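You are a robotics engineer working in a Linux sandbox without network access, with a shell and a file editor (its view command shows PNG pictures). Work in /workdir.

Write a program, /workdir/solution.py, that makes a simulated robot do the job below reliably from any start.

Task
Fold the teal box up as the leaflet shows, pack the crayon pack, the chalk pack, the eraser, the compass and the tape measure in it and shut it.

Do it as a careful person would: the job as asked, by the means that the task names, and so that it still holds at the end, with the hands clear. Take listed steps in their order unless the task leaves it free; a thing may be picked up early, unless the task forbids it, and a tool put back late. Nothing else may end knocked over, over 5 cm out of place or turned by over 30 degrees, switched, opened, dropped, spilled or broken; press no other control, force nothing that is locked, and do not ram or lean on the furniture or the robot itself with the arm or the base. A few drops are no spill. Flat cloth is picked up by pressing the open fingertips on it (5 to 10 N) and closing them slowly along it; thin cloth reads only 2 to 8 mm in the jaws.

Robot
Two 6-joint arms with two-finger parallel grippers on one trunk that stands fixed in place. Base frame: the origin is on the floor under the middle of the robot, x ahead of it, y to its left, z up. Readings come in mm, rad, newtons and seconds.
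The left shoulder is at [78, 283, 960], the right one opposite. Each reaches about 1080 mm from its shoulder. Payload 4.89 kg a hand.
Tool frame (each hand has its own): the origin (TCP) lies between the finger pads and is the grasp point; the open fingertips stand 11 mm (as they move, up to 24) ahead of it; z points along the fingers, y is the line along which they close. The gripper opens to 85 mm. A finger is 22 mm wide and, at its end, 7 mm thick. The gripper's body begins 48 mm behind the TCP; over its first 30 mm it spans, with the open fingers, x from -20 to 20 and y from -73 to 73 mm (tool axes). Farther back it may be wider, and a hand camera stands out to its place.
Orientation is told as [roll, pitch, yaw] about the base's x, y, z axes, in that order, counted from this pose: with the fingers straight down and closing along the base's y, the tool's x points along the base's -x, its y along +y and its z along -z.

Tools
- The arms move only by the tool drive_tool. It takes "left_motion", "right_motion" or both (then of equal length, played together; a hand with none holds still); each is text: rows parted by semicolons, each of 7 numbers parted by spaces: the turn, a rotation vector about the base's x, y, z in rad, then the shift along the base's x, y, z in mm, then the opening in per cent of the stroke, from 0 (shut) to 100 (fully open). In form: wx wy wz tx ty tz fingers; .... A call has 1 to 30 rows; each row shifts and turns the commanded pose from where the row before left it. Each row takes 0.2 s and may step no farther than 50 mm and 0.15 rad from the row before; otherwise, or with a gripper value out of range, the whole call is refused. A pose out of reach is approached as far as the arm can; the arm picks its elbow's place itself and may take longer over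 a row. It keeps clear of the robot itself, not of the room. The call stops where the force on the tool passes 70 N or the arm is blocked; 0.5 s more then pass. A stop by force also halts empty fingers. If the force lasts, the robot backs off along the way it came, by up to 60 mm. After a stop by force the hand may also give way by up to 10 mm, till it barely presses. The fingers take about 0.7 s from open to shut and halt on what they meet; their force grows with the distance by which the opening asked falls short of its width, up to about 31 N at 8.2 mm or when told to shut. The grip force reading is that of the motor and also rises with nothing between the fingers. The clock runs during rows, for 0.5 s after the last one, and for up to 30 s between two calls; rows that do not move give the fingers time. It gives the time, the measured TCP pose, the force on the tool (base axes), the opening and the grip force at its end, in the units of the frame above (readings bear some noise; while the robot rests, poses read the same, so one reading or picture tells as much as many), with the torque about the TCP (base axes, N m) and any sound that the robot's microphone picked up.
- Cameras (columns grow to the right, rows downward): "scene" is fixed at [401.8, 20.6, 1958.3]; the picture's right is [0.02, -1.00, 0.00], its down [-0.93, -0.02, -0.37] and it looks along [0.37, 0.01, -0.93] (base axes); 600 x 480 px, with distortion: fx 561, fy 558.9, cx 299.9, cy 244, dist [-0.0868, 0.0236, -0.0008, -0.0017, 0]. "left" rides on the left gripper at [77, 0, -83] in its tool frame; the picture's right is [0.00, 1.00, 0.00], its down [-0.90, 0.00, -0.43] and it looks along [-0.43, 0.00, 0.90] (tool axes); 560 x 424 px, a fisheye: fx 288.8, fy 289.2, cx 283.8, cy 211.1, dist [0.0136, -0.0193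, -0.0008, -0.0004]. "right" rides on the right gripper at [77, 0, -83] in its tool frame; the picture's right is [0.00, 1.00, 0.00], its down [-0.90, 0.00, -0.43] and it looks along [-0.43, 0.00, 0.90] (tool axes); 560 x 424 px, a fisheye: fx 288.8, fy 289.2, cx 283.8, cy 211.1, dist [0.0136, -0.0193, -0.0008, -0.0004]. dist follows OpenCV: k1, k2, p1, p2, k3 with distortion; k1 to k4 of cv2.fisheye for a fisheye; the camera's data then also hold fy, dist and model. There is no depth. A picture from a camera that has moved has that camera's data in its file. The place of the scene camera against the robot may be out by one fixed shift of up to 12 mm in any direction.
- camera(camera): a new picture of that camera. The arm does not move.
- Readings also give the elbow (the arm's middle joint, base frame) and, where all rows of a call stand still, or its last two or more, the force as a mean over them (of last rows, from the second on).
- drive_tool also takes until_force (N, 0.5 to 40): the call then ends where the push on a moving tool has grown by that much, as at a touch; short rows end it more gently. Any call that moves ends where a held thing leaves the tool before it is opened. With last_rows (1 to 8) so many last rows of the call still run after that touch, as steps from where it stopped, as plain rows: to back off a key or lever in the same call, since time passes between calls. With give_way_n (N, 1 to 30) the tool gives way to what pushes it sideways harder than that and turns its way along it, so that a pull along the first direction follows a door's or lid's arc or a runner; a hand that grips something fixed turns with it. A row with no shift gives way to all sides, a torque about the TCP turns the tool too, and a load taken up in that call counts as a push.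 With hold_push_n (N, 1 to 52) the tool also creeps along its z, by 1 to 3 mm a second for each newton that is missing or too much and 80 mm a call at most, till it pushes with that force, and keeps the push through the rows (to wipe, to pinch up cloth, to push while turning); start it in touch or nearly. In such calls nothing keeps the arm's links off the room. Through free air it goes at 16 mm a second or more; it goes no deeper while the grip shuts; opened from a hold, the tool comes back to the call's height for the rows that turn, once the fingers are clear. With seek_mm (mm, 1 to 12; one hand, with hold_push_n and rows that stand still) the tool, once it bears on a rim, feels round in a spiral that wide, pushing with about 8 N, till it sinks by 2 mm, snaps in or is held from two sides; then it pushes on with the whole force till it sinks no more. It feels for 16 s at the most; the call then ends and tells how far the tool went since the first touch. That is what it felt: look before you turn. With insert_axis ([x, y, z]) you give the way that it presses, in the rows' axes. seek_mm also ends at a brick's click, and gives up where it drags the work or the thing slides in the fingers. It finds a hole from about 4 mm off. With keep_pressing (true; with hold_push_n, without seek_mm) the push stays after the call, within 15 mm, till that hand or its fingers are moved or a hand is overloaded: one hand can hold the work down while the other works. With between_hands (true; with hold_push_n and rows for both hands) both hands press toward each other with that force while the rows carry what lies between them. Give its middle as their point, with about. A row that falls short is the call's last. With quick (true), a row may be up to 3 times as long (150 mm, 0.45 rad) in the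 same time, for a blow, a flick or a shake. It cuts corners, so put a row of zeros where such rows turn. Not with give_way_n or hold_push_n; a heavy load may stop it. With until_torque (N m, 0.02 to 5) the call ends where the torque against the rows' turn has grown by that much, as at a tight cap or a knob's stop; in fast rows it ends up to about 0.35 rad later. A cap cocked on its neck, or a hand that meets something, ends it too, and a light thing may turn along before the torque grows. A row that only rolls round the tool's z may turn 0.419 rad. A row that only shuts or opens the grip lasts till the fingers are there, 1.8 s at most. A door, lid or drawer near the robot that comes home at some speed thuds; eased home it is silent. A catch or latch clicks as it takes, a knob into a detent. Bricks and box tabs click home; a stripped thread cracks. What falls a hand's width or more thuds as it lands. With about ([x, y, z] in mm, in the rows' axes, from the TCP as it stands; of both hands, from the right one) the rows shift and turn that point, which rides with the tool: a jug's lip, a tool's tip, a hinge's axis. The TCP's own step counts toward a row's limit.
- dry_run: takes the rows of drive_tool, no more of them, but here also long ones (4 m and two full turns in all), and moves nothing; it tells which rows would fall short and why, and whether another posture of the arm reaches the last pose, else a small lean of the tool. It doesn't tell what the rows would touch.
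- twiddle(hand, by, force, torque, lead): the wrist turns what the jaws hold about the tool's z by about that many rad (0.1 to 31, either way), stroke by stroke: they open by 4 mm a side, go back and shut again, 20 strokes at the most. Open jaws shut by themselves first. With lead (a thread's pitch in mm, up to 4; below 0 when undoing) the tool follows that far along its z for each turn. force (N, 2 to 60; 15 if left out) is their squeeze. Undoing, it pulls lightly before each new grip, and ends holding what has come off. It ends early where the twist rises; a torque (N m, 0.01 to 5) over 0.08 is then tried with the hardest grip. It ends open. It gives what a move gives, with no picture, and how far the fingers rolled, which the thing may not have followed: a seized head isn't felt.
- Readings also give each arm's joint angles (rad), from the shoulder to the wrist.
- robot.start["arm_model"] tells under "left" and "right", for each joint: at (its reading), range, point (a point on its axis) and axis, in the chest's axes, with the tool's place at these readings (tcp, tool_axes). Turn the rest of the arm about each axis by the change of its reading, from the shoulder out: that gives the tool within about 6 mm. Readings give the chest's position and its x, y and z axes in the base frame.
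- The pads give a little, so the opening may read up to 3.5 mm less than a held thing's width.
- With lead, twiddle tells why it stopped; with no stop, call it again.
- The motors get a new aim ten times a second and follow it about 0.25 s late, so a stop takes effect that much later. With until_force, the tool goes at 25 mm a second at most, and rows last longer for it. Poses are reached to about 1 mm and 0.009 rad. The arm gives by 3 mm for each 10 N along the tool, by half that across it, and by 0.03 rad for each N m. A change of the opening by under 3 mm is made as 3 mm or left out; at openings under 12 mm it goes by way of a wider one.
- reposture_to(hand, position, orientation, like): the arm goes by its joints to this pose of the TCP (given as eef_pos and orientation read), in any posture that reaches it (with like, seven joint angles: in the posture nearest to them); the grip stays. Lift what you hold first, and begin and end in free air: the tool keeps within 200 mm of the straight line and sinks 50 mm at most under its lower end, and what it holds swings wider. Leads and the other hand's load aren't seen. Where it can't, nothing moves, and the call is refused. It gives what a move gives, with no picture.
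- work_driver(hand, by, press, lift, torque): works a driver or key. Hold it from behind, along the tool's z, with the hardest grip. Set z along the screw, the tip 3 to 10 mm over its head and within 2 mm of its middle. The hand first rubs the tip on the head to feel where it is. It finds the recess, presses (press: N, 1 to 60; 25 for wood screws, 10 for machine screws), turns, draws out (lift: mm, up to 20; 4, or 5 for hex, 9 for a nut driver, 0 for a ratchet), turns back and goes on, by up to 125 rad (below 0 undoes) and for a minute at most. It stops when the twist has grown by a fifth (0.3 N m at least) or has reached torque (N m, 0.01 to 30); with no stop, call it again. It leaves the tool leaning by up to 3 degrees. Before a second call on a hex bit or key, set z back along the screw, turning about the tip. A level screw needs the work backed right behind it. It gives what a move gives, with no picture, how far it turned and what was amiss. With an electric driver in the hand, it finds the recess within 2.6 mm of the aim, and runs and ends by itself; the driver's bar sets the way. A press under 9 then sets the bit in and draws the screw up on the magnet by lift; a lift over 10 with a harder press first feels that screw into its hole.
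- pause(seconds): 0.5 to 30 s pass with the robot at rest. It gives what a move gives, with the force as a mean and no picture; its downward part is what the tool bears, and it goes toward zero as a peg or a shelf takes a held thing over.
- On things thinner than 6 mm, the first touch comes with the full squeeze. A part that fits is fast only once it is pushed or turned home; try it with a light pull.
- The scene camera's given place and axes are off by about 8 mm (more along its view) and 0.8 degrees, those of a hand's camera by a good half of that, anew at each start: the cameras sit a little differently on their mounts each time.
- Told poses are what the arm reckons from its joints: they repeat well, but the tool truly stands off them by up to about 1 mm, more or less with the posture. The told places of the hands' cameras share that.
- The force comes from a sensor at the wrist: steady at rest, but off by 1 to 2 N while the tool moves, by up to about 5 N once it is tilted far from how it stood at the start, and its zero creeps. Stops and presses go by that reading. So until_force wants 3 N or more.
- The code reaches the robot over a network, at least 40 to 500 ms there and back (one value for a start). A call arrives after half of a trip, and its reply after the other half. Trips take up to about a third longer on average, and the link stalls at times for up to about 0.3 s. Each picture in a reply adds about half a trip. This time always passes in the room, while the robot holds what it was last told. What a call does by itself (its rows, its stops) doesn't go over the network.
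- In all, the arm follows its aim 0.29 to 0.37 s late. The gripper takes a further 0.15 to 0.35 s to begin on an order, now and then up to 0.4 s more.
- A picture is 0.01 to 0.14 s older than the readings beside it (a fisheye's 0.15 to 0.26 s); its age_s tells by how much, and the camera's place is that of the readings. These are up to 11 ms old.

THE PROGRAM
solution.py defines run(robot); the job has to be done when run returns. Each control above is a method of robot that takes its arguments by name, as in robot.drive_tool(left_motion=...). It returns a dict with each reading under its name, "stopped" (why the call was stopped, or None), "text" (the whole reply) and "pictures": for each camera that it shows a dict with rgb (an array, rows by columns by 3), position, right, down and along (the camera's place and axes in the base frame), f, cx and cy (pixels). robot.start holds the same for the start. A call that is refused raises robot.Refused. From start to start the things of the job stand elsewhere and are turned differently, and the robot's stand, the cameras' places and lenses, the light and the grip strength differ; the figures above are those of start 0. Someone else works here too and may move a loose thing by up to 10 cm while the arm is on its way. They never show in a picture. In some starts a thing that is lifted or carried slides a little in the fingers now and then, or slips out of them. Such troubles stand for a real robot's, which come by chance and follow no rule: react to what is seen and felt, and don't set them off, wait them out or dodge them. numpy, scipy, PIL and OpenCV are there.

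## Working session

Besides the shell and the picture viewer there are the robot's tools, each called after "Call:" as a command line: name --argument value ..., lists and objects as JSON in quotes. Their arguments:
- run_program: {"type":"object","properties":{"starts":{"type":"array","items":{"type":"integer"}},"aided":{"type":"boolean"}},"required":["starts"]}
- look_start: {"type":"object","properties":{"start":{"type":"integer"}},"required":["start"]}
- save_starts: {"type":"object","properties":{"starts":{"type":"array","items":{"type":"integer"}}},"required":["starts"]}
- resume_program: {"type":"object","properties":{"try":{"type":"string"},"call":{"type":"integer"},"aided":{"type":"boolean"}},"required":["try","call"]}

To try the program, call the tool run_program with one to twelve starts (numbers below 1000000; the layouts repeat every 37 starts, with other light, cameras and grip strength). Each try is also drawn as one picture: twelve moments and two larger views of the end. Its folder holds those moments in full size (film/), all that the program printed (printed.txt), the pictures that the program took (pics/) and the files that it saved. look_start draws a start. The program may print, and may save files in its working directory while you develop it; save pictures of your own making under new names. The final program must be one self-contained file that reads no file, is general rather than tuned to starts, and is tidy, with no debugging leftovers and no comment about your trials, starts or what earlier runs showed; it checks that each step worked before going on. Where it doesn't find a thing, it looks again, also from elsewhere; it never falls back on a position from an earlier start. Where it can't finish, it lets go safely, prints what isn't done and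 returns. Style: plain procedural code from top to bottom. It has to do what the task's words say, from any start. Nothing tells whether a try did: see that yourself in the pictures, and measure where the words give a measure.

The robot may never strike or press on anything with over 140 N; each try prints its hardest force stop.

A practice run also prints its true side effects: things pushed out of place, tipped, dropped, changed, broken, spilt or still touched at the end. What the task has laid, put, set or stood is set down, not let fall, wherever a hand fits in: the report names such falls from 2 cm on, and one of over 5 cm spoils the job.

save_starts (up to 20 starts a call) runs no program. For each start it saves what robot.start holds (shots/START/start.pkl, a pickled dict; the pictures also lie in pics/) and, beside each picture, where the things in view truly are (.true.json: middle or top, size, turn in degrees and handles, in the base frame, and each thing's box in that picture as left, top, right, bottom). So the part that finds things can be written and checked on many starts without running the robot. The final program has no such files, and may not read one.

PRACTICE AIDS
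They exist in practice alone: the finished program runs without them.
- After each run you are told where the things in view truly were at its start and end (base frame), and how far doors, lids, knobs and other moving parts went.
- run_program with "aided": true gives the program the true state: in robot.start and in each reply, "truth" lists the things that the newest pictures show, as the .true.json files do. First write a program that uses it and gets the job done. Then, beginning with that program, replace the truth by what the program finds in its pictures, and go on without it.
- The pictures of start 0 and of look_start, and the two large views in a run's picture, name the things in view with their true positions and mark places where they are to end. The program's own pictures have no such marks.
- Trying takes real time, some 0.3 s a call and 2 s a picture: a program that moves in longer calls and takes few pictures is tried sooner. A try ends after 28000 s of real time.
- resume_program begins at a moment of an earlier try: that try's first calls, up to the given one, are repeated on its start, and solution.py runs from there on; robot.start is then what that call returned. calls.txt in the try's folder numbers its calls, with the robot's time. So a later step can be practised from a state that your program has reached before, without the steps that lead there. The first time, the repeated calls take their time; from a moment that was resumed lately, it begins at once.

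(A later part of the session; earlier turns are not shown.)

Call:
run_program --starts '[30,31,32,33,34,35,36,0,2,3,4,5]' --aided true

```text
start 30: the program ran to its end; ended at 1130 s after 491 calls; force stops 0; side effects: eraser was let fall 4 cm into its place; picture: runs/064_start30/film.png
truly, at the start (base frame, mm): teal box middle [814.0, 27.0, 741.0], turned -9.0 degrees; crayon pack middle [920.0, 521.0, 749.0], turned 121.0 degrees; teal box inside top [814.0, 28.0, 743.0], turned -9.0 degrees; chalk pack middle [877.0, 370.0, 750.0], turned 177.0 degrees; eraser middle [709.0, -222.0, 748.0], turned -34.0 degrees; compass middle [944.0, -231.0, 748.0], turned -59.0 degrees; tape measure middle [847.0, -272.0, 749.0], turned 98.0 degrees; teal box left lid wing middle [731.0, 242.0, 741.0], turned to 0.0 degrees (shut 90.0, open 0.0); teal box left back ear middle [706.0, 146.0, 741.0], turned to 0.0 degrees (shut 90.0, open 0.0); teal box lid middle [845.0, 221.0, 741.0], turned to 0.0 degrees (shut 90.0, open 0.0); teal box lid flap middle [859.0, 311.0, 741.0], turned to 0.0 degrees (shut 90.0, open 0.0); teal box left side middle [690.0, 47.0, 741.0], turned to 0.0 degrees (shut 90.0, open 0.0); teal box back wall middle [830.0, 126.0, 741.0], turned to -0.0 degrees (shut 90.0, open 0.0)
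truly, at the end (base frame, mm): teal box middle [781.0, -2.0, 741.0], turned -1.0 degrees; crayon pack middle [819.0, -13.0, 752.0], turned 179.0 degrees; teal box inside top [781.0, -1.0, 743.0], turned -1.0 degrees; chalk pack middle [819.0, 45.0, 753.0], turned 179.0 degrees; eraser middle [809.0, -50.0, 756.0], turned -1.0 degrees; compass middle [737.0, 33.0, 751.0], turned -121.0 degrees; tape measure middle [735.0, -32.0, 752.0], turned 127.0 degrees
truly, parts that move: teal box left lid wing turns from 90 (shut) to 0 (open) degrees: 0 at the start, 0 to 158.4 on the way, 90.6 at the end; teal box left back ear turns from 90 (shut) to 0 (open) degrees: 0 at the start, -33.9 to 148.4 on the way, 89.4 at the end; teal box lid turns from 90 (shut) to 0 (open) degrees: 0 at the start, -0.4 to 93 on the way, 93 at the end; teal box lid flap turns from 90 (shut) to 0 (open) degrees: 0 at the start, 0 to 102.3 on the way, 86.2 at the end; teal box left side turns from 90 (shut) to 0 (open) degrees: 0 at the start, 0 to 148.1 on the way, 89.8 at the end; teal box back wall turns from 90 (shut) to 0 (open) degrees: -0 at the start, -0.5 to 90.5 on the way, 87.4 at the end; teal box front wall turns from 90 (shut) to 0 (open) degrees: -0 at the start, -0 to 90.7 on the way, 89.4 at the end; teal box wall top turns from 90 (shut) to 0 (open) degrees: -0 at the start, -0 to 95 on the way, 91.4 at the end
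Trouble in shutting the lid: the lid is not shut.
Trouble in shutting the lid: the lid is not shut.

start 31: the program ran to its end; ended at 1185 s after 564 calls; force stops 0; side effects: kit tape on the floor; kit tape was dropped, not set down; tape measure was let fall 66 cm into its place; picture: runs/064_start31/film.png
truly, at the start (base frame, mm): teal box middle [784.0, 133.0, 741.0], turned 21.0 degrees; crayon pack middle [873.0, 493.0, 749.0], turned -110.0 degrees; teal box inside top [783.0, 135.0, 743.0], turned 21.0 degrees; chalk pack middle [741.0, 526.0, 750.0], turned 52.0 degrees; eraser middle [785.0, -148.0, 748.0], turned -107.0 degrees; compass middle [898.0, -88.0, 748.0], turned 174.0 degrees; tape measure middle [836.0, -254.0, 749.0], turned -61.0 degrees; teal box left lid wing middle [604.0, 277.0, 741.0], turned to 0.0 degrees (shut 90.0, open 0.0); teal box lid flap middle [679.0, 401.0, 741.0], turned to 0.0 degrees (shut 90.0, open 0.0); teal box lid middle [713.0, 316.0, 741.0], turned to 0.0 degrees (shut 90.0, open 0.0); teal box left back ear middle [631.0, 181.0, 741.0], turned to 0.0 degrees (shut 90.0, open 0.0); teal box left front ear middle [704.0, -8.0, 741.0], turned to -0.0 degrees (shut 90.0, open 0.0); teal box back wall middle [747.0, 227.0, 741.0], turned to -0.0 degrees (shut 90.0, open 0.0); teal box right lid wing middle [819.0, 361.0, 741.0], turned to 0.0 degrees (shut 90.0, open 0.0); teal box left side middle [667.0, 88.0, 741.0], turned to 0.0 degrees (shut 90.0, open 0.0); teal box right back ear middle [864.0, 272.0, 741.0], turned to 0.0 degrees (shut 90.0, open 0.0)
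truly, at the end (base frame, mm): teal box middle [763.0, 108.0, 741.0], turned -1.0 degrees; crayon pack middle [801.0, 100.0, 752.0], turned 180.0 degrees; teal box inside top [763.0, 110.0, 743.0], turned -1.0 degrees; chalk pack middle [801.0, 158.0, 753.0], turned -1.0 degrees; eraser middle [793.0, 58.0, 751.0], turned -1.0 degrees; compass middle [719.0, 144.0, 751.0], turned 94.0 degrees; tape measure middle [625.0, -412.0, 9.0], turned 27.0 degrees; teal box left lid wing middle [671.0, 308.0, 760.0], turned to 94.5 degrees (shut 90.0, open 0.0); teal box left back ear middle [690.0, 184.0, 766.0], turned to 84.8 degrees (shut 90.0, open 0.0); teal box lid flap middle [767.0, 390.0, 755.0], turned to 43.5 degrees (shut 90.0, open 0.0)
truly, parts that move: teal box left lid wing turns from 90 (shut) to 0 (open) degrees: 0 at the start, 0 to 158.8 on the way, 94.5 at the end; teal box lid flap turns from 90 (shut) to 0 (open) degrees: 0 at the start, 0 to 87.9 on the way, 43.5 at the end; teal box lid turns from 90 (shut) to 0 (open) degrees: 0 at the start, -0.3 to 0.2 on the way, -0 at the end; teal box left back ear turns from 90 (shut) to 0 (open) degrees: 0 at the start, -39.6 to 148.7 on the way, 84.8 at the end; teal box left front ear turns from 90 (shut) to 0 (open) degrees: -0 at the start, -39.6 to 151.1 on the way, 89.6 at the end; teal box back wall turns from 90 (shut) to 0 (open) degrees: -0 at the start, -0.2 to 0.3 on the way, 0 at the end; teal box right lid wing turns from 90 (shut) to 0 (open) degrees: 0 at the start, 0 to 161.2 on the way, 95.9 at the end; teal box left side turns from 90 (shut) to 0 (open) degrees: 0 at the start, 0 to 149.4 on the way, 89.9 at the end
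Trouble in packing: the tape measure was not found.
Trouble in packing: the tape measure was not found.
Trouble in packing: the tape measure was not found.
Not done packing

start 32: the program ran to its end; ended at 1102 s after 472 calls; force stops 0; side effects: none; picture: runs/064_start32/film.png
truly, at the start (base frame, mm): teal box middle [764.0, -13.0, 741.0], turned 16.0 degrees; crayon pack middle [831.0, 465.0, 749.0], turned 16.0 degrees; teal box inside top [763.0, -11.0, 743.0], turned 16.0 degrees; chalk pack middle [846.0, 338.0, 750.0], turned -95.0 degrees; eraser middle [698.0, -296.0, 748.0], turned -54.0 degrees; compass middle [713.0, -415.0, 748.0], turned 151.0 degrees; tape measure middle [888.0, -377.0, 749.0], turned -127.0 degrees; teal box lid flap middle [683.0, 263.0, 741.0], turned to 0.0 degrees (shut 90.0, open 0.0); teal box left front ear middle [672.0, -147.0, 741.0], turned to -0.0 degrees (shut 90.0, open 0.0); teal box left lid wing middle [597.0, 146.0, 741.0], turned to 0.0 degrees (shut 90.0, open 0.0); teal box lid middle [709.0, 175.0, 741.0], turned to 0.0 degrees (shut 90.0, open 0.0); teal box left side middle [643.0, -48.0, 741.0], turned to 0.0 degrees (shut 90.0, open 0.0); teal box right lid wing middle [819.0, 210.0, 741.0], turned to 0.0 degrees (shut 90.0, open 0.0); teal box back wall middle [736.0, 84.0, 741.0], turned to -0.0 degrees (shut 90.0, open 0.0); teal box left back ear middle [615.0, 48.0, 741.0], turned to 0.0 degrees (shut 90.0, open 0.0); teal box inner wall middle [807.0, -162.0, 741.0], turned to -0.0 degrees (shut 90.0, open 0.0)
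truly, at the end (base frame, mm): teal box middle [777.0, -57.0, 741.0], turned -1.0 degrees; crayon pack middle [736.0, -62.0, 752.0], turned -2.0 degrees; teal box inside top [777.0, -56.0, 743.0], turned -1.0 degrees; chalk pack middle [742.0, -3.0, 753.0], turned -1.0 degrees; eraser middle [745.0, -103.0, 751.0], turned -1.0 degrees; compass middle [821.0, -22.0, 751.0], turned 128.0 degrees; tape measure middle [816.0, -89.0, 752.0], turned -172.0 degrees
truly, parts that move: teal box lid flap turns from 90 (shut) to 0 (open) degrees: 0 at the start, 0 to 103.5 on the way, 86.4 at the end; teal box left front ear turns from 90 (shut) to 0 (open) degrees: -0 at the start, -32.9 to 151.9 on the way, 89.6 at the end; teal box left lid wing turns from 90 (shut) to 0 (open) degrees: 0 at the start, 0 to 160.4 on the way, 94.1 at the end; teal box lid turns from 90 (shut) to 0 (open) degrees: 0 at the start, -0.5 to 93 on the way, 93 at the end; teal box left side turns from 90 (shut) to 0 (open) degrees: 0 at the start, 0 to 147.8 on the way, 89.5 at the end; teal box right lid wing turns from 90 (shut) to 0 (open) degrees: 0 at the start, 0 to 163 on the way, 96 at the end; teal box back wall turns from 90 (shut) to 0 (open) degrees: -0 at the start, -1 to 90.5 on the way, 87.4 at the end; teal box left back ear turns from 90 (shut) to 0 (open) degrees: 0 at the start, -32.8 to 150.6 on the way, 89.4 at the end
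Trouble in shutting the lid: the lid is not shut.

start 33: the program ran to its end; ended at 1006 s after 474 calls; force stops 0; side effects: kit compass was dropped, not set down; compass was let fall 6 cm into its place; picture: runs/064_start33/film.png
truly, at the start (base frame, mm): teal box middle [750.0, 15.0, 741.0], turned 18.0 degrees; crayon pack middle [889.0, 405.0, 749.0], turned -164.0 degrees; teal box inside top [750.0, 17.0, 743.0], turned 18.0 degrees; chalk pack middle [709.0, 407.0, 750.0], turned -179.0 degrees; eraser middle [713.0, -405.0, 748.0], turned -89.0 degrees; compass middle [872.0, -387.0, 748.0], turned 49.0 degrees; tape measure middle [903.0, -222.0, 749.0], turned 115.0 degrees; teal box lid middle [689.0, 202.0, 741.0], turned to -0.0 degrees (shut 90.0, open 0.0); teal box lid flap middle [660.0, 288.0, 741.0], turned to 0.0 degrees (shut 90.0, open 0.0); teal box left lid wing middle [578.0, 168.0, 741.0], turned to 0.0 degrees (shut 90.0, open 0.0); teal box left front ear middle [663.0, -121.0, 741.0], turned to -0.0 degrees (shut 90.0, open 0.0); teal box back wall middle [719.0, 111.0, 741.0], turned to -0.0 degrees (shut 90.0, open 0.0); teal box right lid wing middle [797.0, 241.0, 741.0], turned to 0.0 degrees (shut 90.0, open 0.0); teal box inner wall middle [799.0, -132.0, 741.0], turned to -0.0 degrees (shut 90.0, open 0.0); teal box left back ear middle [600.0, 71.0, 741.0], turned to 0.0 degrees (shut 90.0, open 0.0); teal box wall top middle [790.0, -106.0, 741.0], turned to -0.0 degrees (shut 90.0, open 0.0)
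truly, at the end (base frame, mm): teal box middle [759.0, -35.0, 741.0], turned -1.0 degrees; crayon pack middle [719.0, -43.0, 752.0], turned 178.0 degrees; teal box inside top [759.0, -33.0, 743.0], turned -1.0 degrees; chalk pack middle [725.0, 14.0, 753.0], turned 179.0 degrees; eraser middle [728.0, -82.0, 751.0], turned -1.0 degrees; compass middle [784.0, -78.0, 751.0], turned 55.0 degrees; tape measure middle [903.0, -222.0, 749.0], turned 115.0 degrees; teal box left lid wing middle [666.0, 166.0, 760.0], turned to 94.4 degrees (shut 90.0, open 0.0)
truly, parts that move: teal box lid turns from 90 (shut) to 0 (open) degrees: -0 at the start, -0.3 to 0.2 on the way, -0 at the end; teal box lid flap turns from 90 (shut) to 0 (open) degrees: 0 at the start, 0 to 90.7 on the way, 42.8 at the end; teal box left lid wing turns from 90 (shut) to 0 (open) degrees: 0 at the start, 0 to 158.7 on the way, 94.4 at the end; teal box left front ear turns from 90 (shut) to 0 (open) degrees: -0 at the start, -34.6 to 150.1 on the way, 89.6 at the end; teal box back wall turns from 90 (shut) to 0 (open) degrees: -0 at the start, -0.8 to 0.3 on the way, 0 at the end; teal box right lid wing turns from 90 (shut) to 0 (open) degrees: 0 at the start, 0 to 162.7 on the way, 96.6 at the end; teal box inner wall turns from 90 (shut) to 0 (open) degrees: -0 at the start, -0 to 137 on the way, 86.7 at the end; teal box left back ear turns from 90 (shut) to 0 (open) degrees: 0 at the start, -34.5 to 149.2 on the way, 83.4 at the end
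Trouble in rolling the front wall over: something lies in the way.
Trouble in packing: there is no room for the fingers round the compass.
Trouble in packing: there is no room for the fingers round the compass.
Trouble in packing: there is no room for the fingers round the compass.
Not done packing

start 34: the program ran to its end; ended at 1103 s after 462 calls; force stops 0; side effects: kit crayons was dropped, not set down; crayon pack was let fall 6 cm into its place; picture: runs/064_start34/film.png
truly, at the start (base frame, mm): teal box middle [789.0, 53.0, 741.0], turned 1.0 degrees; crayon pack middle [704.0, 432.0, 749.0], turned 15.0 degrees; teal box inside top [789.0, 55.0, 743.0], turned 1.0 degrees; chalk pack middle [886.0, 434.0, 750.0], turned 56.0 degrees; eraser middle [806.0, -380.0, 748.0], turned -15.0 degrees; compass middle [887.0, -211.0, 748.0], turned 173.0 degrees; tape measure middle [717.0, -248.0, 749.0], turned 113.0 degrees; teal box left lid wing middle [670.0, 250.0, 741.0], turned to 0.0 degrees (shut 90.0, open 0.0); teal box inner wall middle [793.0, -102.0, 741.0], turned to 0.0 degrees (shut 90.0, open 0.0); teal box left back ear middle [662.0, 150.0, 741.0], turned to 0.0 degrees (shut 90.0, open 0.0); teal box wall top middle [792.0, -75.0, 741.0], turned to -0.0 degrees (shut 90.0, open 0.0); teal box left front ear middle [666.0, -52.0, 741.0], turned to -0.0 degrees (shut 90.0, open 0.0); teal box front wall middle [792.0, -48.0, 741.0], turned to -0.0 degrees (shut 90.0, open 0.0); teal box lid flap middle [783.0, 340.0, 741.0], turned to 0.0 degrees (shut 90.0, open 0.0); teal box lid middle [785.0, 249.0, 741.0], turned to 0.0 degrees (shut 90.0, open 0.0); teal box left side middle [664.0, 50.0, 741.0],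 turned to 0.0 degrees (shut 90.0, open 0.0)
truly, at the end (base frame, mm): teal box middle [784.0, 8.0, 741.0], turned 0.0 degrees; crayon pack middle [822.0, 1.0, 752.0], turned 0.0 degrees; teal box inside top [784.0, 10.0, 743.0], turned 0.0 degrees; chalk pack middle [821.0, 59.0, 753.0], turned 0.0 degrees; eraser middle [812.0, -39.0, 751.0], turned 0.0 degrees; compass middle [738.0, 44.0, 751.0], turned 125.0 degrees; tape measure middle [738.0, -20.0, 752.0], turned 143.0 degrees
truly, parts that move: teal box left lid wing turns from 90 (shut) to 0 (open) degrees: 0 at the start, 0 to 160 on the way, 94.6 at the end; teal box inner wall turns from 90 (shut) to 0 (open) degrees: 0 at the start, 0 to 140.5 on the way, 86.5 at the end; teal box left back ear turns from 90 (shut) to 0 (open) degrees: 0 at the start, -28 to 150.5 on the way, 89.4 at the end; teal box wall top turns from 90 (shut) to 0 (open) degrees: -0 at the start, -0 to 94.6 on the way, 92.7 at the end; teal box left front ear turns from 90 (shut) to 0 (open) degrees: -0 at the start, -28.1 to 150.8 on the way, 89.6 at the end; teal box front wall turns from 90 (shut) to 0 (open) degrees: -0 at the start, -0.2 to 90.7 on the way, 89.4 at the end; teal box lid flap turns from 90 (shut) to 0 (open) degrees: 0 at the start, 0 to 108.6 on the way, 86.3 at the end; teal box lid turns from 90 (shut) to 0 (open) degrees: 0 at the start, -0.4 to 93.2 on the way, 93.2 at the end
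Trouble in rolling the front wall over: something lies in the way.

start 35: the program ran to its end; ended at 1123 s after 510 calls; force stops 0; side effects: none; picture: runs/064_start35/film.png
truly, at the start (base frame, mm): teal box middle [828.0, -48.0, 741.0], turned 29.0 degrees; crayon pack middle [890.0, 299.0, 749.0], turned -167.0 degrees; teal box inside top [827.0, -47.0, 743.0], turned 29.0 degrees; chalk pack middle [748.0, 356.0, 750.0], turned 140.0 degrees; eraser middle [796.0, -299.0, 748.0], turned -108.0 degrees; compass middle [727.0, -287.0, 748.0], turned -160.0 degrees; tape measure middle [883.0, -307.0, 749.0], turned -147.0 degrees; teal box left lid wing middle [630.0, 69.0, 741.0], turned to 0.0 degrees (shut 90.0, open 0.0); teal box lid flap middle [687.0, 202.0, 741.0], turned to 0.0 degrees (shut 90.0, open 0.0); teal box lid middle [732.0, 123.0, 741.0], turned to -0.0 degrees (shut 90.0, open 0.0); teal box left back ear middle [670.0, -23.0, 741.0], turned to 0.0 degrees (shut 90.0, open 0.0); teal box back wall middle [779.0, 39.0, 741.0], turned to -0.0 degrees (shut 90.0, open 0.0); teal box left side middle [719.0, -110.0, 741.0], turned to 0.0 degrees (shut 90.0, open 0.0); teal box left front ear middle [769.0, -199.0, 741.0], turned to -0.0 degrees (shut 90.0, open 0.0); teal box right lid wing middle [831.0, 182.0, 741.0], turned to 0.0 degrees (shut 90.0, open 0.0); teal box right back ear middle [888.0, 100.0, 741.0], turned to 0.0 degrees (shut 90.0, open 0.0)
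truly, at the end (base frame, mm): teal box middle [767.0, -51.0, 741.0], turned -1.0 degrees; crayon pack middle [726.0, -60.0, 752.0], turned 178.0 degrees; teal box inside top [767.0, -50.0, 743.0], turned -1.0 degrees; chalk pack middle [729.0, -1.0, 753.0], turned 179.0 degrees; eraser middle [736.0, -100.0, 751.0], turned -1.0 degrees; compass middle [811.0, -16.0, 751.0], turned -145.0 degrees; tape measure middle [808.0, -80.0, 752.0], turned 134.0 degrees
truly, parts that move: teal box left lid wing turns from 90 (shut) to 0 (open) degrees: 0 at the start, 0 to 158.4 on the way, 91.5 at the end; teal box lid flap turns from 90 (shut) to 0 (open) degrees: 0 at the start, -0.3 to 105.4 on the way, 86.5 at the end; teal box lid turns from 90 (shut) to 0 (open) degrees: -0 at the start, -0.4 to 92.9 on the way, 92.9 at the end; teal box left back ear turns from 90 (shut) to 0 (open) degrees: 0 at the start, -39 to 149.4 on the way, 89.4 at the end; teal box back wall turns from 90 (shut) to 0 (open) degrees: -0 at the start, -0.4 to 90.5 on the way, 87.4 at the end; teal box left side turns from 90 (shut) to 0 (open) degrees: 0 at the start, -0.2 to 149.2 on the way, 90.2 at the end; teal box left front ear turns from 90 (shut) to 0 (open) degrees: -0 at the start, -39 to 151.7 on the way, 89.6 at the end; teal box right lid wing turns from 90 (shut) to 0 (open) degrees: 0 at the start, 0 to 160.4 on the way, 92.7 at the end
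Trouble in shutting the lid: the lid is not shut.
Trouble in shutting the lid: the lid is not shut.

start 36: the program ran to its end; ended at 1166 s after 472 calls; force stops 0; side effects: none; picture: runs/064_start36/film.png
truly, at the start (base frame, mm): teal box middle [750.0, -34.0, 741.0], turned 6.0 degrees; crayon pack middle [824.0, 366.0, 749.0], turned -163.0 degrees; teal box inside top [750.0, -33.0, 743.0], turned 6.0 degrees; chalk pack middle [692.0, 357.0, 750.0], turned -59.0 degrees; eraser middle [649.0, -292.0, 748.0], turned -113.0 degrees; compass middle [766.0, -292.0, 748.0], turned -160.0 degrees; tape measure middle [891.0, -235.0, 749.0], turned 22.0 degrees; teal box left lid wing middle [616.0, 153.0, 741.0], turned to 0.0 degrees (shut 90.0, open 0.0); teal box lid flap middle [723.0, 252.0, 741.0], turned to 0.0 degrees (shut 90.0, open 0.0); teal box lid middle [731.0, 161.0, 741.0], turned to 0.0 degrees (shut 90.0, open 0.0); teal box left back ear middle [616.0, 53.0, 741.0], turned to 0.0 degrees (shut 90.0, open 0.0); teal box left front ear middle [635.0, -149.0, 741.0], turned to -0.0 degrees (shut 90.0, open 0.0); teal box back wall middle [741.0, 66.0, 741.0], turned to -0.0 degrees (shut 90.0, open 0.0); teal box right lid wing middle [846.0, 175.0, 741.0], turned to 0.0 degrees (shut 90.0, open 0.0); teal box left side middle [625.0, -47.0, 741.0], turned to 0.0 degrees (shut 90.0, open 0.0); teal box inner wall middle [765.0, -189.0, 741.0], turned to -0.0 degrees (shut 90.0, open 0.0)
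truly, at the end (base frame, mm): teal box middle [752.0, -43.0, 741.0], turned 0.0 degrees; crayon pack middle [712.0, -51.0, 752.0], turned 179.0 degrees; teal box inside top [752.0, -41.0, 743.0], turned 0.0 degrees; chalk pack middle [713.0, 8.0, 753.0], turned 0.0 degrees; eraser middle [722.0, -88.0, 751.0], turned 0.0 degrees; compass middle [792.0, -8.0, 751.0], turned 157.0 degrees; tape measure middle [797.0, -72.0, 752.0], turned -37.0 degrees
truly, parts that move: teal box left lid wing turns from 90 (shut) to 0 (open) degrees: 0 at the start, 0 to 159.8 on the way, 93.4 at the end; teal box lid flap turns from 90 (shut) to 0 (open) degrees: 0 at the start, 0 to 103 on the way, 86.5 at the end; teal box lid turns from 90 (shut) to 0 (open) degrees: 0 at the start, -0.4 to 92.9 on the way, 92.9 at the end; teal box left back ear turns from 90 (shut) to 0 (open) degrees: 0 at the start, -35.5 to 150.6 on the way, 89.4 at the end; teal box left front ear turns from 90 (shut) to 0 (open) degrees: -0 at the start, -35.5 to 150.3 on the way, 89.6 at the end; teal box back wall turns from 90 (shut) to 0 (open) degrees: -0 at the start, -0.6 to 90.5 on the way, 87.4 at the end; teal box right lid wing turns from 90 (shut) to 0 (open) degrees: 0 at the start, 0 to 162.1 on the way, 95.3 at the end; teal box left side turns from 90 (shut) to 0 (open) degrees: 0 at the start, 0 to 148.4 on the way, 89.5 at the end
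Trouble in shutting the lid: the lid is not shut.

start 0: the program ran to its end; ended at 979 s after 425 calls; force stops 0; side effects: none; picture: runs/064_start0/film.png
truly, at the start (base frame, mm): teal box middle [842.0, 27.0, 741.0], turned 31.0 degrees; crayon pack middle [929.0, 495.0, 749.0], turned 7.0 degrees; teal box inside top [841.0, 29.0, 743.0], turned 31.0 degrees; chalk pack middle [896.0, 356.0, 750.0], turned 9.0 degrees; eraser middle [905.0, -220.0, 748.0], turned -157.0 degrees; compass middle [943.0, -292.0, 748.0], turned 55.0 degrees; tape measure middle [814.0, -341.0, 749.0], turned 179.0 degrees; teal box lid flap middle [695.0, 274.0, 741.0], turned to 0.0 degrees (shut 90.0, open 0.0); teal box right lid wing middle [839.0, 258.0, 741.0], turned to 0.0 degrees (shut 90.0, open 0.0); teal box lid middle [741.0, 196.0, 741.0], turned to -0.0 degrees (shut 90.0, open 0.0); teal box left lid wing middle [641.0, 139.0, 741.0], turned to 0.0 degrees (shut 90.0, open 0.0); teal box right back ear middle [898.0, 178.0, 741.0], turned to 0.0 degrees (shut 90.0, open 0.0); teal box back wall middle [790.0, 114.0, 741.0], turned to -0.0 degrees (shut 90.0, open 0.0); teal box left back ear middle [683.0, 49.0, 741.0], turned to 0.0 degrees (shut 90.0, open 0.0)
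truly, at the end (base frame, mm): teal box middle [785.0, -24.0, 741.0], turned 0.0 degrees; crayon pack middle [746.0, -31.0, 752.0], turned -1.0 degrees; teal box inside top [785.0, -22.0, 743.0], turned 0.0 degrees; chalk pack middle [748.0, 28.0, 753.0], turned 0.0 degrees; eraser middle [755.0, -70.0, 751.0], turned -1.0 degrees; compass middle [829.0, 11.0, 751.0], turned 70.0 degrees; tape measure middle [827.0, -51.0, 752.0], turned 134.0 degrees
truly, parts that move: teal box lid flap turns from 90 (shut) to 0 (open) degrees: 0 at the start, 0 to 100.5 on the way, 86.2 at the end; teal box right lid wing turns from 90 (shut) to 0 (open) degrees: 0 at the start, 0 to 160.4 on the way, 94 at the end; teal box lid turns from 90 (shut) to 0 (open) degrees: -0 at the start, -0.4 to 92.9 on the way, 92.9 at the end; teal box left lid wing turns from 90 (shut) to 0 (open) degrees: 0 at the start, -3.7 to 158.2 on the way, 92.7 at the end; teal box right back ear turns from 90 (shut) to 0 (open) degrees: 0 at the start, -38.4 to 147.8 on the way, 89.4 at the end; teal box back wall turns from 90 (shut) to 0 (open) degrees: -0 at the start, -0.9 to 90.5 on the way, 87.4 at the end; teal box left back ear turns from 90 (shut) to 0 (open) degrees: 0 at the start, -36.5 to 150.2 on the way, 89.4 at the end; teal box left side turns from 90 (shut) to 0 (open) degrees: 0 at the start, -3.2 to 148.6 on the way, 89.6 at the end
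Trouble in shutting the lid: the lid is not shut.

start 2: the program ran to its end; ended at 1618 s after 818 calls; force stops 0; side effects: none; picture: runs/064_start2/film.png
truly, at the start (base frame, mm): teal box middle [796.0, -122.0, 741.0], turned -6.0 degrees; crayon pack middle [852.0, 254.0, 749.0], turned 144.0 degrees; teal box inside top [796.0, -120.0, 743.0], turned -6.0 degrees; chalk pack middle [758.0, 390.0, 750.0], turned 110.0 degrees; eraser middle [770.0, -340.0, 748.0], turned -81.0 degrees; compass middle [643.0, -378.0, 748.0], turned -165.0 degrees; tape measure middle [839.0, -396.0, 749.0], turned -157.0 degrees; teal box left front ear middle [660.0, -210.0, 741.0], turned to -0.0 degrees (shut 90.0, open 0.0); teal box left lid wing middle [703.0, 89.0, 741.0], turned to 0.0 degrees (shut 90.0, open 0.0); teal box lid flap middle [828.0, 164.0, 741.0], turned to 0.0 degrees (shut 90.0, open 0.0); teal box left side middle [671.0, -108.0, 741.0], turned to 0.0 degrees (shut 90.0, open 0.0); teal box lid middle [818.0, 73.0, 741.0], turned to 0.0 degrees (shut 90.0, open 0.0); teal box inner wall middle [779.0, -276.0, 741.0], turned to -0.0 degrees (shut 90.0, open 0.0); teal box wall top middle [782.0, -249.0, 741.0], turned to -0.0 degrees (shut 90.0, open 0.0); teal box front wall middle [785.0, -222.0, 741.0], turned to -0.0 degrees (shut 90.0, open 0.0); teal box left back ear middle [682.0, -8.0, 741.0], turned to 0.0 degrees (shut 90.0, open 0.0)
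truly, at the end (base frame, mm): teal box middle [760.0, -92.0, 741.0], turned -1.0 degrees; crayon pack middle [725.0, -91.0, 752.0], turned -180.0 degrees; teal box inside top [760.0, -90.0, 743.0], turned -1.0 degrees; chalk pack middle [797.0, 319.0, 750.0], turned -180.0 degrees; eraser middle [770.0, -340.0, 748.0], turned -81.0 degrees; compass middle [643.0, -378.0, 748.0], turned -165.0 degrees; tape measure middle [839.0, -396.0, 749.0], turned -157.0 degrees
truly, parts that move: teal box left front ear turns from 90 (shut) to 0 (open) degrees: -0 at the start, -38.2 to 151.7 on the way, 89.6 at the end; teal box left lid wing turns from 90 (shut) to 0 (open) degrees: 0 at the start, 0 to 157.5 on the way, 93.6 at the end; teal box lid flap turns from 90 (shut) to 0 (open) degrees: 0 at the start, -0.1 to 89 on the way, 29.5 at the end; teal box left side turns from 90 (shut) to 0 (open) degrees: 0 at the start, 0 to 149 on the way, 90 at the end; teal box lid turns from 90 (shut) to 0 (open) degrees: 0 at the start, -0.4 to 0.2 on the way, -0 at the end; teal box inner wall turns from 90 (shut) to 0 (open) degrees: -0 at the start, -0 to 138 on the way, 86.6 at the end; teal box wall top turns from 90 (shut) to 0 (open) degrees: -0 at the start, -0 to 94.6 on the way, 92.6 at the end; teal box front wall turns from 90 (shut) to 0 (open) degrees: -0 at the start, -0.2 to 90.7 on the way, 89.4 at the end
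Trouble in folding the lid's wings and flap: something lies in the way.
Trouble in packing: the chalk pack could not be put in the box.
Trouble in packing: the chalk pack could not be put in the box.
Trouble in packing: the chalk pack could not be put in the box.
Not done packing

start 3: the program ran to its end; ended at 1100 s after 502 calls; force stops 0; side effects: eraser was let fall 5 cm into its place; picture: runs/064_start3/film.png
truly, at the start (base frame, mm): teal box middle [812.0, -67.0, 741.0], turned 0.0 degrees; crayon pack middle [844.0, 332.0, 749.0], turned 158.0 degrees; teal box inside top [812.0, -66.0, 743.0], turned 0.0 degrees; chalk pack middle [738.0, 352.0, 750.0], turned -94.0 degrees; eraser middle [911.0, -321.0, 748.0], turned -29.0 degrees; compass middle [814.0, -328.0, 748.0], turned 69.0 degrees; tape measure middle [950.0, -482.0, 749.0], turned -7.0 degrees; teal box left lid wing middle [698.0, 132.0, 741.0], turned to 0.0 degrees (shut 90.0, open 0.0); teal box left back ear middle [687.0, 33.0, 741.0], turned to 0.0 degrees (shut 90.0, open 0.0); teal box left front ear middle [686.0, -169.0, 741.0], turned to -0.0 degrees (shut 90.0, open 0.0); teal box inner wall middle [811.0, -223.0, 741.0], turned to -0.0 degrees (shut 90.0, open 0.0); teal box wall top middle [811.0, -196.0, 741.0], turned to -0.0 degrees (shut 90.0, open 0.0); teal box left side middle [686.0, -67.0, 741.0], turned to 0.0 degrees (shut 90.0, open 0.0); teal box front wall middle [811.0, -168.0, 741.0], turned to -0.0 degrees (shut 90.0, open 0.0); teal box lid middle [813.0, 129.0, 741.0], turned to 0.0 degrees (shut 90.0, open 0.0); teal box lid flap middle [813.0, 220.0, 741.0], turned to 0.0 degrees (shut 90.0, open 0.0)
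truly, at the end (base frame, mm): teal box middle [767.0, -75.0, 741.0], turned 12.0 degrees; crayon pack middle [731.0, -90.0, 752.0], turned -169.0 degrees; teal box inside top [767.0, -73.0, 743.0], turned 12.0 degrees; chalk pack middle [719.0, -34.0, 753.0], turned 12.0 degrees; eraser middle [747.0, -126.0, 756.0], turned 12.0 degrees; compass middle [803.0, -30.0, 751.0], turned 111.0 degrees; tape measure middle [817.0, -95.0, 752.0], turned -40.0 degrees
truly, parts that move: teal box left lid wing turns from 90 (shut) to 0 (open) degrees: 0 at the start, -3.1 to 161 on the way, 95.1 at the end; teal box left back ear turns from 90 (shut) to 0 (open) degrees: 0 at the start, -38.4 to 150.3 on the way, 89.5 at the end; teal box left front ear turns from 90 (shut) to 0 (open) degrees: -0 at the start, -38.4 to 151.4 on the way, 89.6 at the end; teal box inner wall turns from 90 (shut) to 0 (open) degrees: -0 at the start, -0 to 138.8 on the way, 94.9 at the end; teal box wall top turns from 90 (shut) to 0 (open) degrees: -0 at the start, -0 to 84.6 on the way, 84.2 at the end; teal box left side turns from 90 (shut) to 0 (open) degrees: 0 at the start, 0 to 149.1 on the way, 89.3 at the end; teal box front wall turns from 90 (shut) to 0 (open) degrees: -0 at the start, -0.2 to 90.7 on the way, 89.4 at the end; teal box lid turns from 90 (shut) to 0 (open) degrees: 0 at the start, -0.3 to 93.3 on the way, 93.3 at the end

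start 4: the program ran to its end; ended at 1032 s after 455 calls; force stops 0; side effects: tape measure was let fall 4 cm into its place; picture: runs/064_start4/film.png
truly, at the start (base frame, mm): teal box middle [782.0, 26.0, 741.0], turned -7.0 degrees; crayon pack middle [870.0, 415.0, 749.0], turned -144.0 degrees; teal box inside top [783.0, 28.0, 743.0], turned -7.0 degrees; chalk pack middle [736.0, 429.0, 750.0], turned -171.0 degrees; eraser middle [711.0, -298.0, 748.0], turned -92.0 degrees; compass middle [789.0, -301.0, 748.0], turned -126.0 degrees; tape measure middle [798.0, -389.0, 749.0], turned -1.0 degrees; teal box left lid wing middle [692.0, 238.0, 741.0], turned to 0.0 degrees (shut 90.0, open 0.0); teal box lid middle [806.0, 221.0, 741.0], turned to 0.0 degrees (shut 90.0, open 0.0); teal box lid flap middle [817.0, 312.0, 741.0], turned to 0.0 degrees (shut 90.0, open 0.0); teal box left back ear middle [670.0, 141.0, 741.0], turned to 0.0 degrees (shut 90.0, open 0.0); teal box back wall middle [795.0, 126.0, 741.0], turned to -0.0 degrees (shut 90.0, open 0.0); teal box left side middle [658.0, 42.0, 741.0], turned to 0.0 degrees (shut 90.0, open 0.0); teal box right lid wing middle [921.0, 210.0, 741.0], turned to 0.0 degrees (shut 90.0, open 0.0); teal box left front ear middle [645.0, -60.0, 741.0], turned to -0.0 degrees (shut 90.0, open 0.0); teal box right back ear middle [919.0, 111.0, 741.0], turned to 0.0 degrees (shut 90.0, open 0.0)
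truly, at the end (base frame, mm): teal box middle [784.0, -34.0, 741.0], turned 0.0 degrees; crayon pack middle [742.0, -38.0, 752.0], turned 179.0 degrees; teal box inside top [784.0, -32.0, 743.0], turned 0.0 degrees; chalk pack middle [747.0, 18.0, 753.0], turned 180.0 degrees; eraser middle [754.0, -79.0, 751.0], turned 0.0 degrees; compass middle [828.0, 1.0, 751.0], turned -112.0 degrees; tape measure middle [827.0, -62.0, 752.0], turned 48.0 degrees
truly, parts that move: teal box left lid wing turns from 90 (shut) to 0 (open) degrees: 0 at the start, 0 to 160.1 on the way, 94.5 at the end; teal box lid turns from 90 (shut) to 0 (open) degrees: 0 at the start, -0.4 to 92.8 on the way, 92.8 at the end; teal box lid flap turns from 90 (shut) to 0 (open) degrees: 0 at the start, 0 to 106.2 on the way, 86.6 at the end; teal box left back ear turns from 90 (shut) to 0 (open) degrees: 0 at the start, -37.8 to 149.2 on the way, 89.4 at the end; teal box back wall turns from 90 (shut) to 0 (open) degrees: -0 at the start, -0.2 to 90.5 on the way, 87.4 at the end; teal box left side turns from 90 (shut) to 0 (open) degrees: 0 at the start, 0 to 148.9 on the way, 89.8 at the end; teal box right lid wing turns from 90 (shut) to 0 (open) degrees: 0 at the start, 0 to 161.5 on the way, 95.2 at the end; teal box left front ear turns from 90 (shut) to 0 (open) degrees: -0 at the start, -37.8 to 151.5 on the way, 89.6 at the end

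start 5: the program ran to its end; ended at 1670 s after 838 calls; force stops 0; side effects: kit crayons was dropped, not set down; crayon pack was let fall 6 cm into its place; picture: runs/064_start5/film.png
truly, at the start (base frame, mm): teal box middle [760.0, -59.0, 741.0], turned 6.0 degrees; crayon pack middle [838.0, 440.0, 749.0], turned -163.0 degrees; teal box inside top [760.0, -57.0, 743.0], turned 6.0 degrees; chalk pack middle [862.0, 311.0, 750.0], turned 118.0 degrees; eraser middle [732.0, -388.0, 748.0], turned 163.0 degrees; compass middle [852.0, -408.0, 748.0], turned -20.0 degrees; tape measure middle [879.0, -280.0, 749.0], turned 11.0 degrees; teal box left lid wing middle [625.0, 127.0, 741.0], turned to 0.0 degrees (shut 90.0, open 0.0); teal box left back ear middle [625.0, 28.0, 741.0], turned to 0.0 degrees (shut 90.0, open 0.0); teal box lid middle [740.0, 137.0, 741.0], turned to 0.0 degrees (shut 90.0, open 0.0); teal box lid flap middle [730.0, 227.0, 741.0], turned to 0.0 degrees (shut 90.0, open 0.0); teal box back wall middle [750.0, 42.0, 741.0], turned to -0.0 degrees (shut 90.0, open 0.0); teal box left side middle [635.0, -72.0, 741.0], turned to 0.0 degrees (shut 90.0, open 0.0); teal box left front ear middle [646.0, -174.0, 741.0], turned to -0.0 degrees (shut 90.0, open 0.0); teal box inner wall middle [777.0, -213.0, 741.0], turned to -0.0 degrees (shut 90.0, open 0.0); teal box wall top middle [774.0, -186.0, 741.0], turned to -0.0 degrees (shut 90.0, open 0.0)
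truly, at the end (base frame, mm): teal box middle [776.0, -50.0, 741.0], turned 0.0 degrees; crayon pack middle [736.0, -62.0, 752.0], turned 178.0 degrees; teal box inside top [776.0, -48.0, 743.0], turned 0.0 degrees; chalk pack middle [738.0, -3.0, 753.0], turned 180.0 degrees; eraser middle [736.0, -372.0, 748.0], turned 180.0 degrees; compass middle [852.0, -408.0, 748.0], turned -20.0 degrees; tape measure middle [879.0, -280.0, 749.0], turned 11.0 degrees
truly, parts that move: teal box left lid wing turns from 90 (shut) to 0 (open) degrees: 0 at the start, 0 to 157.8 on the way, 93.7 at the end; teal box left back ear turns from 90 (shut) to 0 (open) degrees: 0 at the start, -32.7 to 150.5 on the way, 85.6 at the end; teal box lid turns from 90 (shut) to 0 (open) degrees: 0 at the start, -0.3 to 0.2 on the way, -0.1 at the end; teal box lid flap turns from 90 (shut) to 0 (open) degrees: 0 at the start, -0.2 to 90.8 on the way, 44.6 at the end; teal box back wall turns from 90 (shut) to 0 (open) degrees: -0 at the start, -0.9 to 0.4 on the way, 0.1 at the end; teal box left side turns from 90 (shut) to 0 (open) degrees: 0 at the start, 0 to 147.8 on the way, 89.3 at the end; teal box left front ear turns from 90 (shut) to 0 (open) degrees: -0 at the start, -32.8 to 150.9 on the way, 89.6 at the end; teal box inner wall turns from 90 (shut) to 0 (open) degrees: -0 at the start, -0 to 135.6 on the way, 88.6 at the end
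Trouble in folding the lid's wings and flap: something lies in the way.
Trouble in packing: the eraser could not be put in the box.
Trouble in packing: the eraser could not be put in the box.
Trouble in packing: the eraser could not be put in the box.
Not done packing
```

```bash
cd /workdir; for s in 2 5 33; do echo == $s; grep -E "^(FIND|MEAS|WAY|PUT|DROP|PRINT|CHECK|OBST)" runs/064_start$s/log.txt | sed -n '/CHECK/,$p' | cut -c1-170 | head -$([ $s = 33 ] && echo 36 || echo 24) | tail -$([ $s = 33 ] && echo 18 || echo 24); done
```

```text
== 2
CHECK
FIND 332 688s r140 crayon pack crayon(85,340,0 y144 t0 l0) s0.86 err(2.4,-1.5,0.0,-0) T0 | crayon(86,346,0 y140 t0 l1) s0.26 err(1.7,-6.6,-14.0,4) T0 |
MEAS 336 crayon(86,339,0 y145 t0 l0) err(1.2,0.1,0.0,-1) T0 [(58, 58), (45, 48)]
WAY ('left', array([ 0,  0, -6,  2]), 'e18.7 tw-24')
DROP crayon pack vd 298 h 95
CHECK
FIND 348 719s r140 crayon pack crayon(72,332,0 y161 t0 l0) s0.91 err(2.8,-0.8,0.0,0) T0 | crayon(72,339,0 y161 t0 l1) s0.29 err(2.7,-7.4,-14.0,0) T0 |
MEAS 352 crayon(74,332,0 y161 t0 l0) err(0.6,-0.6,0.0,0) T0 [(54, 54), (52, 52)]
WAY ('left', array([ 0. , -0.2, -6. ,  2. ]), 'e15.1 tw-7')
PUT crayon(-39,-7,3 y-0 t0 l0) e18.6 True o 52.0
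CHECK crayon(-34,-0,3 y0 t0 l0)err(0.9,-0.0,0.0,-0) T0
FIND 364 752s r140 chalk pack chalk (-46,410,0 y0 t0 l0) s0.92 err(4.0,-0.4,0.0,-0) T0 | chalk (-48,418,0 y1 t0 l1) s0.41 err(6.2,-8.1,-8.0,-1) T0 |
MEAS 368 chalk (-43,410,0 y0 t0 l0) err(1.1,-0.1,0.0,-0) T0 [(52, 52), (52, 52)]
WAY ('left', array([0, 0, 0, 2]), 'e18.9 tw9')
PUT chalk (-43,410,0 y0 t0 l0) e18.9 True o 42.0
CHECK crayon(-34,-0,3 y0 t0 l0)err(1.2,-0.1,0.0,-0) T0
FIND 380 782s r140 chalk pack chalk (-46,410,0 y-0 t0 l0) s0.91 err(3.4,0.1,0.0,0) T0 | chalk (-48,417,0 y0 t0 l1) s0.39 err(5.5,-7.7,-8.0,-0) T0 |
MEAS 384 chalk (-43,410,0 y0 t0 l0) err(0.7,-0.1,0.0,-0) T0 [(52, 52), (52, 52)]
WAY ('left', array([0, 0, 0, 2]), 'e18.9 tw9')
PUT chalk (-43,410,0 y0 t0 l0) e18.9 False o 0.0
CHECK crayon(-34,-0,3 y1 t0 l0)err(1.1,-0.1,0.0,-1) T0
FIND 393 807s r140 chalk pack chalk (-46,409,0 y3 t0 l0) s0.91 err(3.7,0.3,0.0,0) T0 | chalk (-47,402,0 y3 t0 l1) s0.39 err(5.3,7.4,-8.0,0) T0 |
MEAS 397 chalk (-44,409,0 y3 t0 l0) err(1.7,0.2,0.0,0) T0 [(52, 52), (52, 52)]
WAY ('left', array([0, 0, 0, 2]), 'e18.9 tw11')
== 5
CHECK
FIND 333 665s r140 crayon pack crayon(58,488,0 y17 t0 l0) s0.90 err(2.1,1.1,0.0,0) T0 | crayon(51,501,0 y17 t0 l1) s0.28 err(9.0,-11.9,-14.0,0) T0 |
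MEAS 337 crayon(59,489,0 y17 t0 l0) err(1.6,0.8,0.0,0) T0 [(58, 58), (58, 58)]
WAY ('left', array([0, 0, 0, 2]), 'e18.8 tw15')
DROP crayon pack vd -9 h 94
CHECK
FIND 349 699s r140 crayon pack crayon(-33,16,0 y-1 t0 l0) s0.88 err(-0.0,0.2,3.0,0) T0 | crayon(-37,25,0 y-1 t0 l1) s0.35 err(3.7,-8.7,-11.0,0) T0 |
MEAS 353 crayon(-33,16,3 y-1 t0 l0) err(0.3,0.2,0.0,-0) T0 [(58, 58), (58, 58)]
WAY ('right', array([0, 0, 0, 2]), 'e18.7 tw-31')
PUT crayon(-39,-7,3 y-1 t0 l0) e18.7 True o 52.0
CHECK crayon(-39,-8,3 y-1 t0 l0)err(1.0,0.8,0.0,-0) T0
FIND 366 732s r140 chalk pack chalk (86,380,0 y0 t0 l0) s0.85 err(1.6,0.5,0.0,-0) T0 | chalk (83,372,0 y0 t0 l1) s0.37 err(4.0,7.8,-8.0,-0) T0 |
MEAS 370 chalk (86,379,0 y0 t0 l0) err(1.3,0.6,0.0,-0) T0 [(52, 52), (52, 52)]
WAY ('left', array([0. , 0.1, 0. , 2. ]), 'e18.9 tw7')
PUT chalk (-37,48,3 y-0 t0 l0) e12.8 True o 42.0
CHECK crayon(-39,-13,3 y-2 t0 l0)err(-0.1,0.4,0.0,-0) T0 chalk (-38,46,3 y-1 t0 l0)err(0.4,0.6,0.0,1) T0
FIND 383 767s r140 eraser eraser(-44,-338,0 y162 t0 l0) s0.88 err(3.0,-0.4,-0.5,1) T0 | eraser(-47,-344,0 y163 t0 l1) s0.65 err(5.5,4.7,-5.0,0) T0 |
MEAS 387 eraser(-43,-338,0 y163 t0 l0) err(1.5,-0.4,-0.5,0) T0 [(37, 37), (40, 40)]
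WAY ('right', array([90. , -0.3, 12. ,  2. ]), 'e18.2 tw70')
PUT eraser(-37,-323,0 y0 t0 l0) e18.0 True o 62.5
CHECK crayon(-39,-13,3 y-2 t0 l0)err(0.1,0.5,0.0,-0) T0 chalk (-38,45,3 y-0 t0 l0)err(0.9,0.9,0.0,0) T0
FIND 399 799s r140 eraser eraser(-40,-323,0 y-1 t0 l0) s0.89 err(3.1,0.5,-0.5,1) T0 | eraser(-41,-319,0 y0 t0 l1) s0.64 err(4.4,-4.0,-5.0,-0) T0 |
MEAS 403 eraser(-38,-323,0 y-0 t0 l0) err(1.4,0.0,-0.5,0) T0 [(37, 37), (40, 40)]
WAY ('right', array([90. , -0.3, 12. ,  2. ]), 'e18.0 tw86')
== 33
DROP chalk pack vd 79 h 94
CHECK crayon(-39,-9,3 y-1 t0 l0)err(0.3,1.1,0.0,-0) T180
FIND 384 830s r140 chalk pack chalk (-30,71,0 y-4 t0 l0) s0.76 err(3.8,-1.0,26.0,5) T37 | chalk (-22,72,0 y156 t0 l1) s0.24 err(-4.4,-2.0,18.0,25) T37 |
MEAS 388 chalk (-35,68,29 y1 t32 l0) err(3.5,1.8,-1.7,0) T37 [(42, 42), (44, 48)]
WAY ('left', array([0. , 0.1, 0. , 2. ]), 'e17.8 tw30')
PUT chalk (-37,48,3 y-1 t0 l0) e14.2 True o 42.0
CHECK crayon(-39,-10,3 y-2 t0 l0)err(0.6,1.9,0.0,-0) T180 chalk (-33,47,3 y-0 t0 l0)err(0.1,1.7,0.0,-1) T0
FIND 401 867s r140 eraser eraser(-41,-371,0 y92 t0 l0) s0.86 err(0.3,1.1,-0.5,-1) T0 | eraser(-47,-372,0 y92 t0 l1) s0.56 err(7.2,1.3,-5.0,-1) T0 |
MEAS 405 eraser(-40,-371,0 y91 t0 l0) err(-0.2,0.8,-0.5,-0) T0 [(40, 40), (37, 37)]
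WAY ('right', array([90,  0,  0,  2]), 'e19.0 tw-0')
PUT eraser(-30,-47,3 y-1 t0 l0) e12.3 True o 62.1
CHECK crayon(-39,-10,3 y-2 t0 l0)err(0.4,1.6,0.0,-0) T180 chalk (-33,48,3 y-1 t0 l0)err(-0.0,1.4,0.0,-0) T0 eraser(-29,-48,3 y-1 t0 l0)err(0.6,0.9,-0.5,-0) T0
FIND 417 902s r140 compass compas(-3,-266,0 y0 t0 l0) s0.86 err(0.0,1.2,-0.5,0) T0 | compas(-20,-276,0 y123 t0 l2) s0.07 err(17.3,11.0,-16.0,-60) T0 |
MEAS 421 compas(-3,-266,0 y0 t0 l0) err(0.0,1.1,-0.5,0) T0 [(24, 24), (24, 24)]
WAY ('right', array([0, 0, 0, 2]), 'e18.9 tw5')
DROP compass vd -45 h 94
CHECK crayon(-39,-9,3 y-2 t0 l0)err(0.2,1.5,0.0,-0) T180 chalk (-33,48,3 y-1 t0 l0)err(-0.2,1.7,0.0,-0) T0 eraser(-30,-48,3 y-1 t0 l0)err(0.7,1.1,-0.5,-0) T0
FIND 433 934s r140 compass compas(28,-42,0 y0 t0 l0) s0.82 err(-1.0,0.5,2.5,0) T0 |
```

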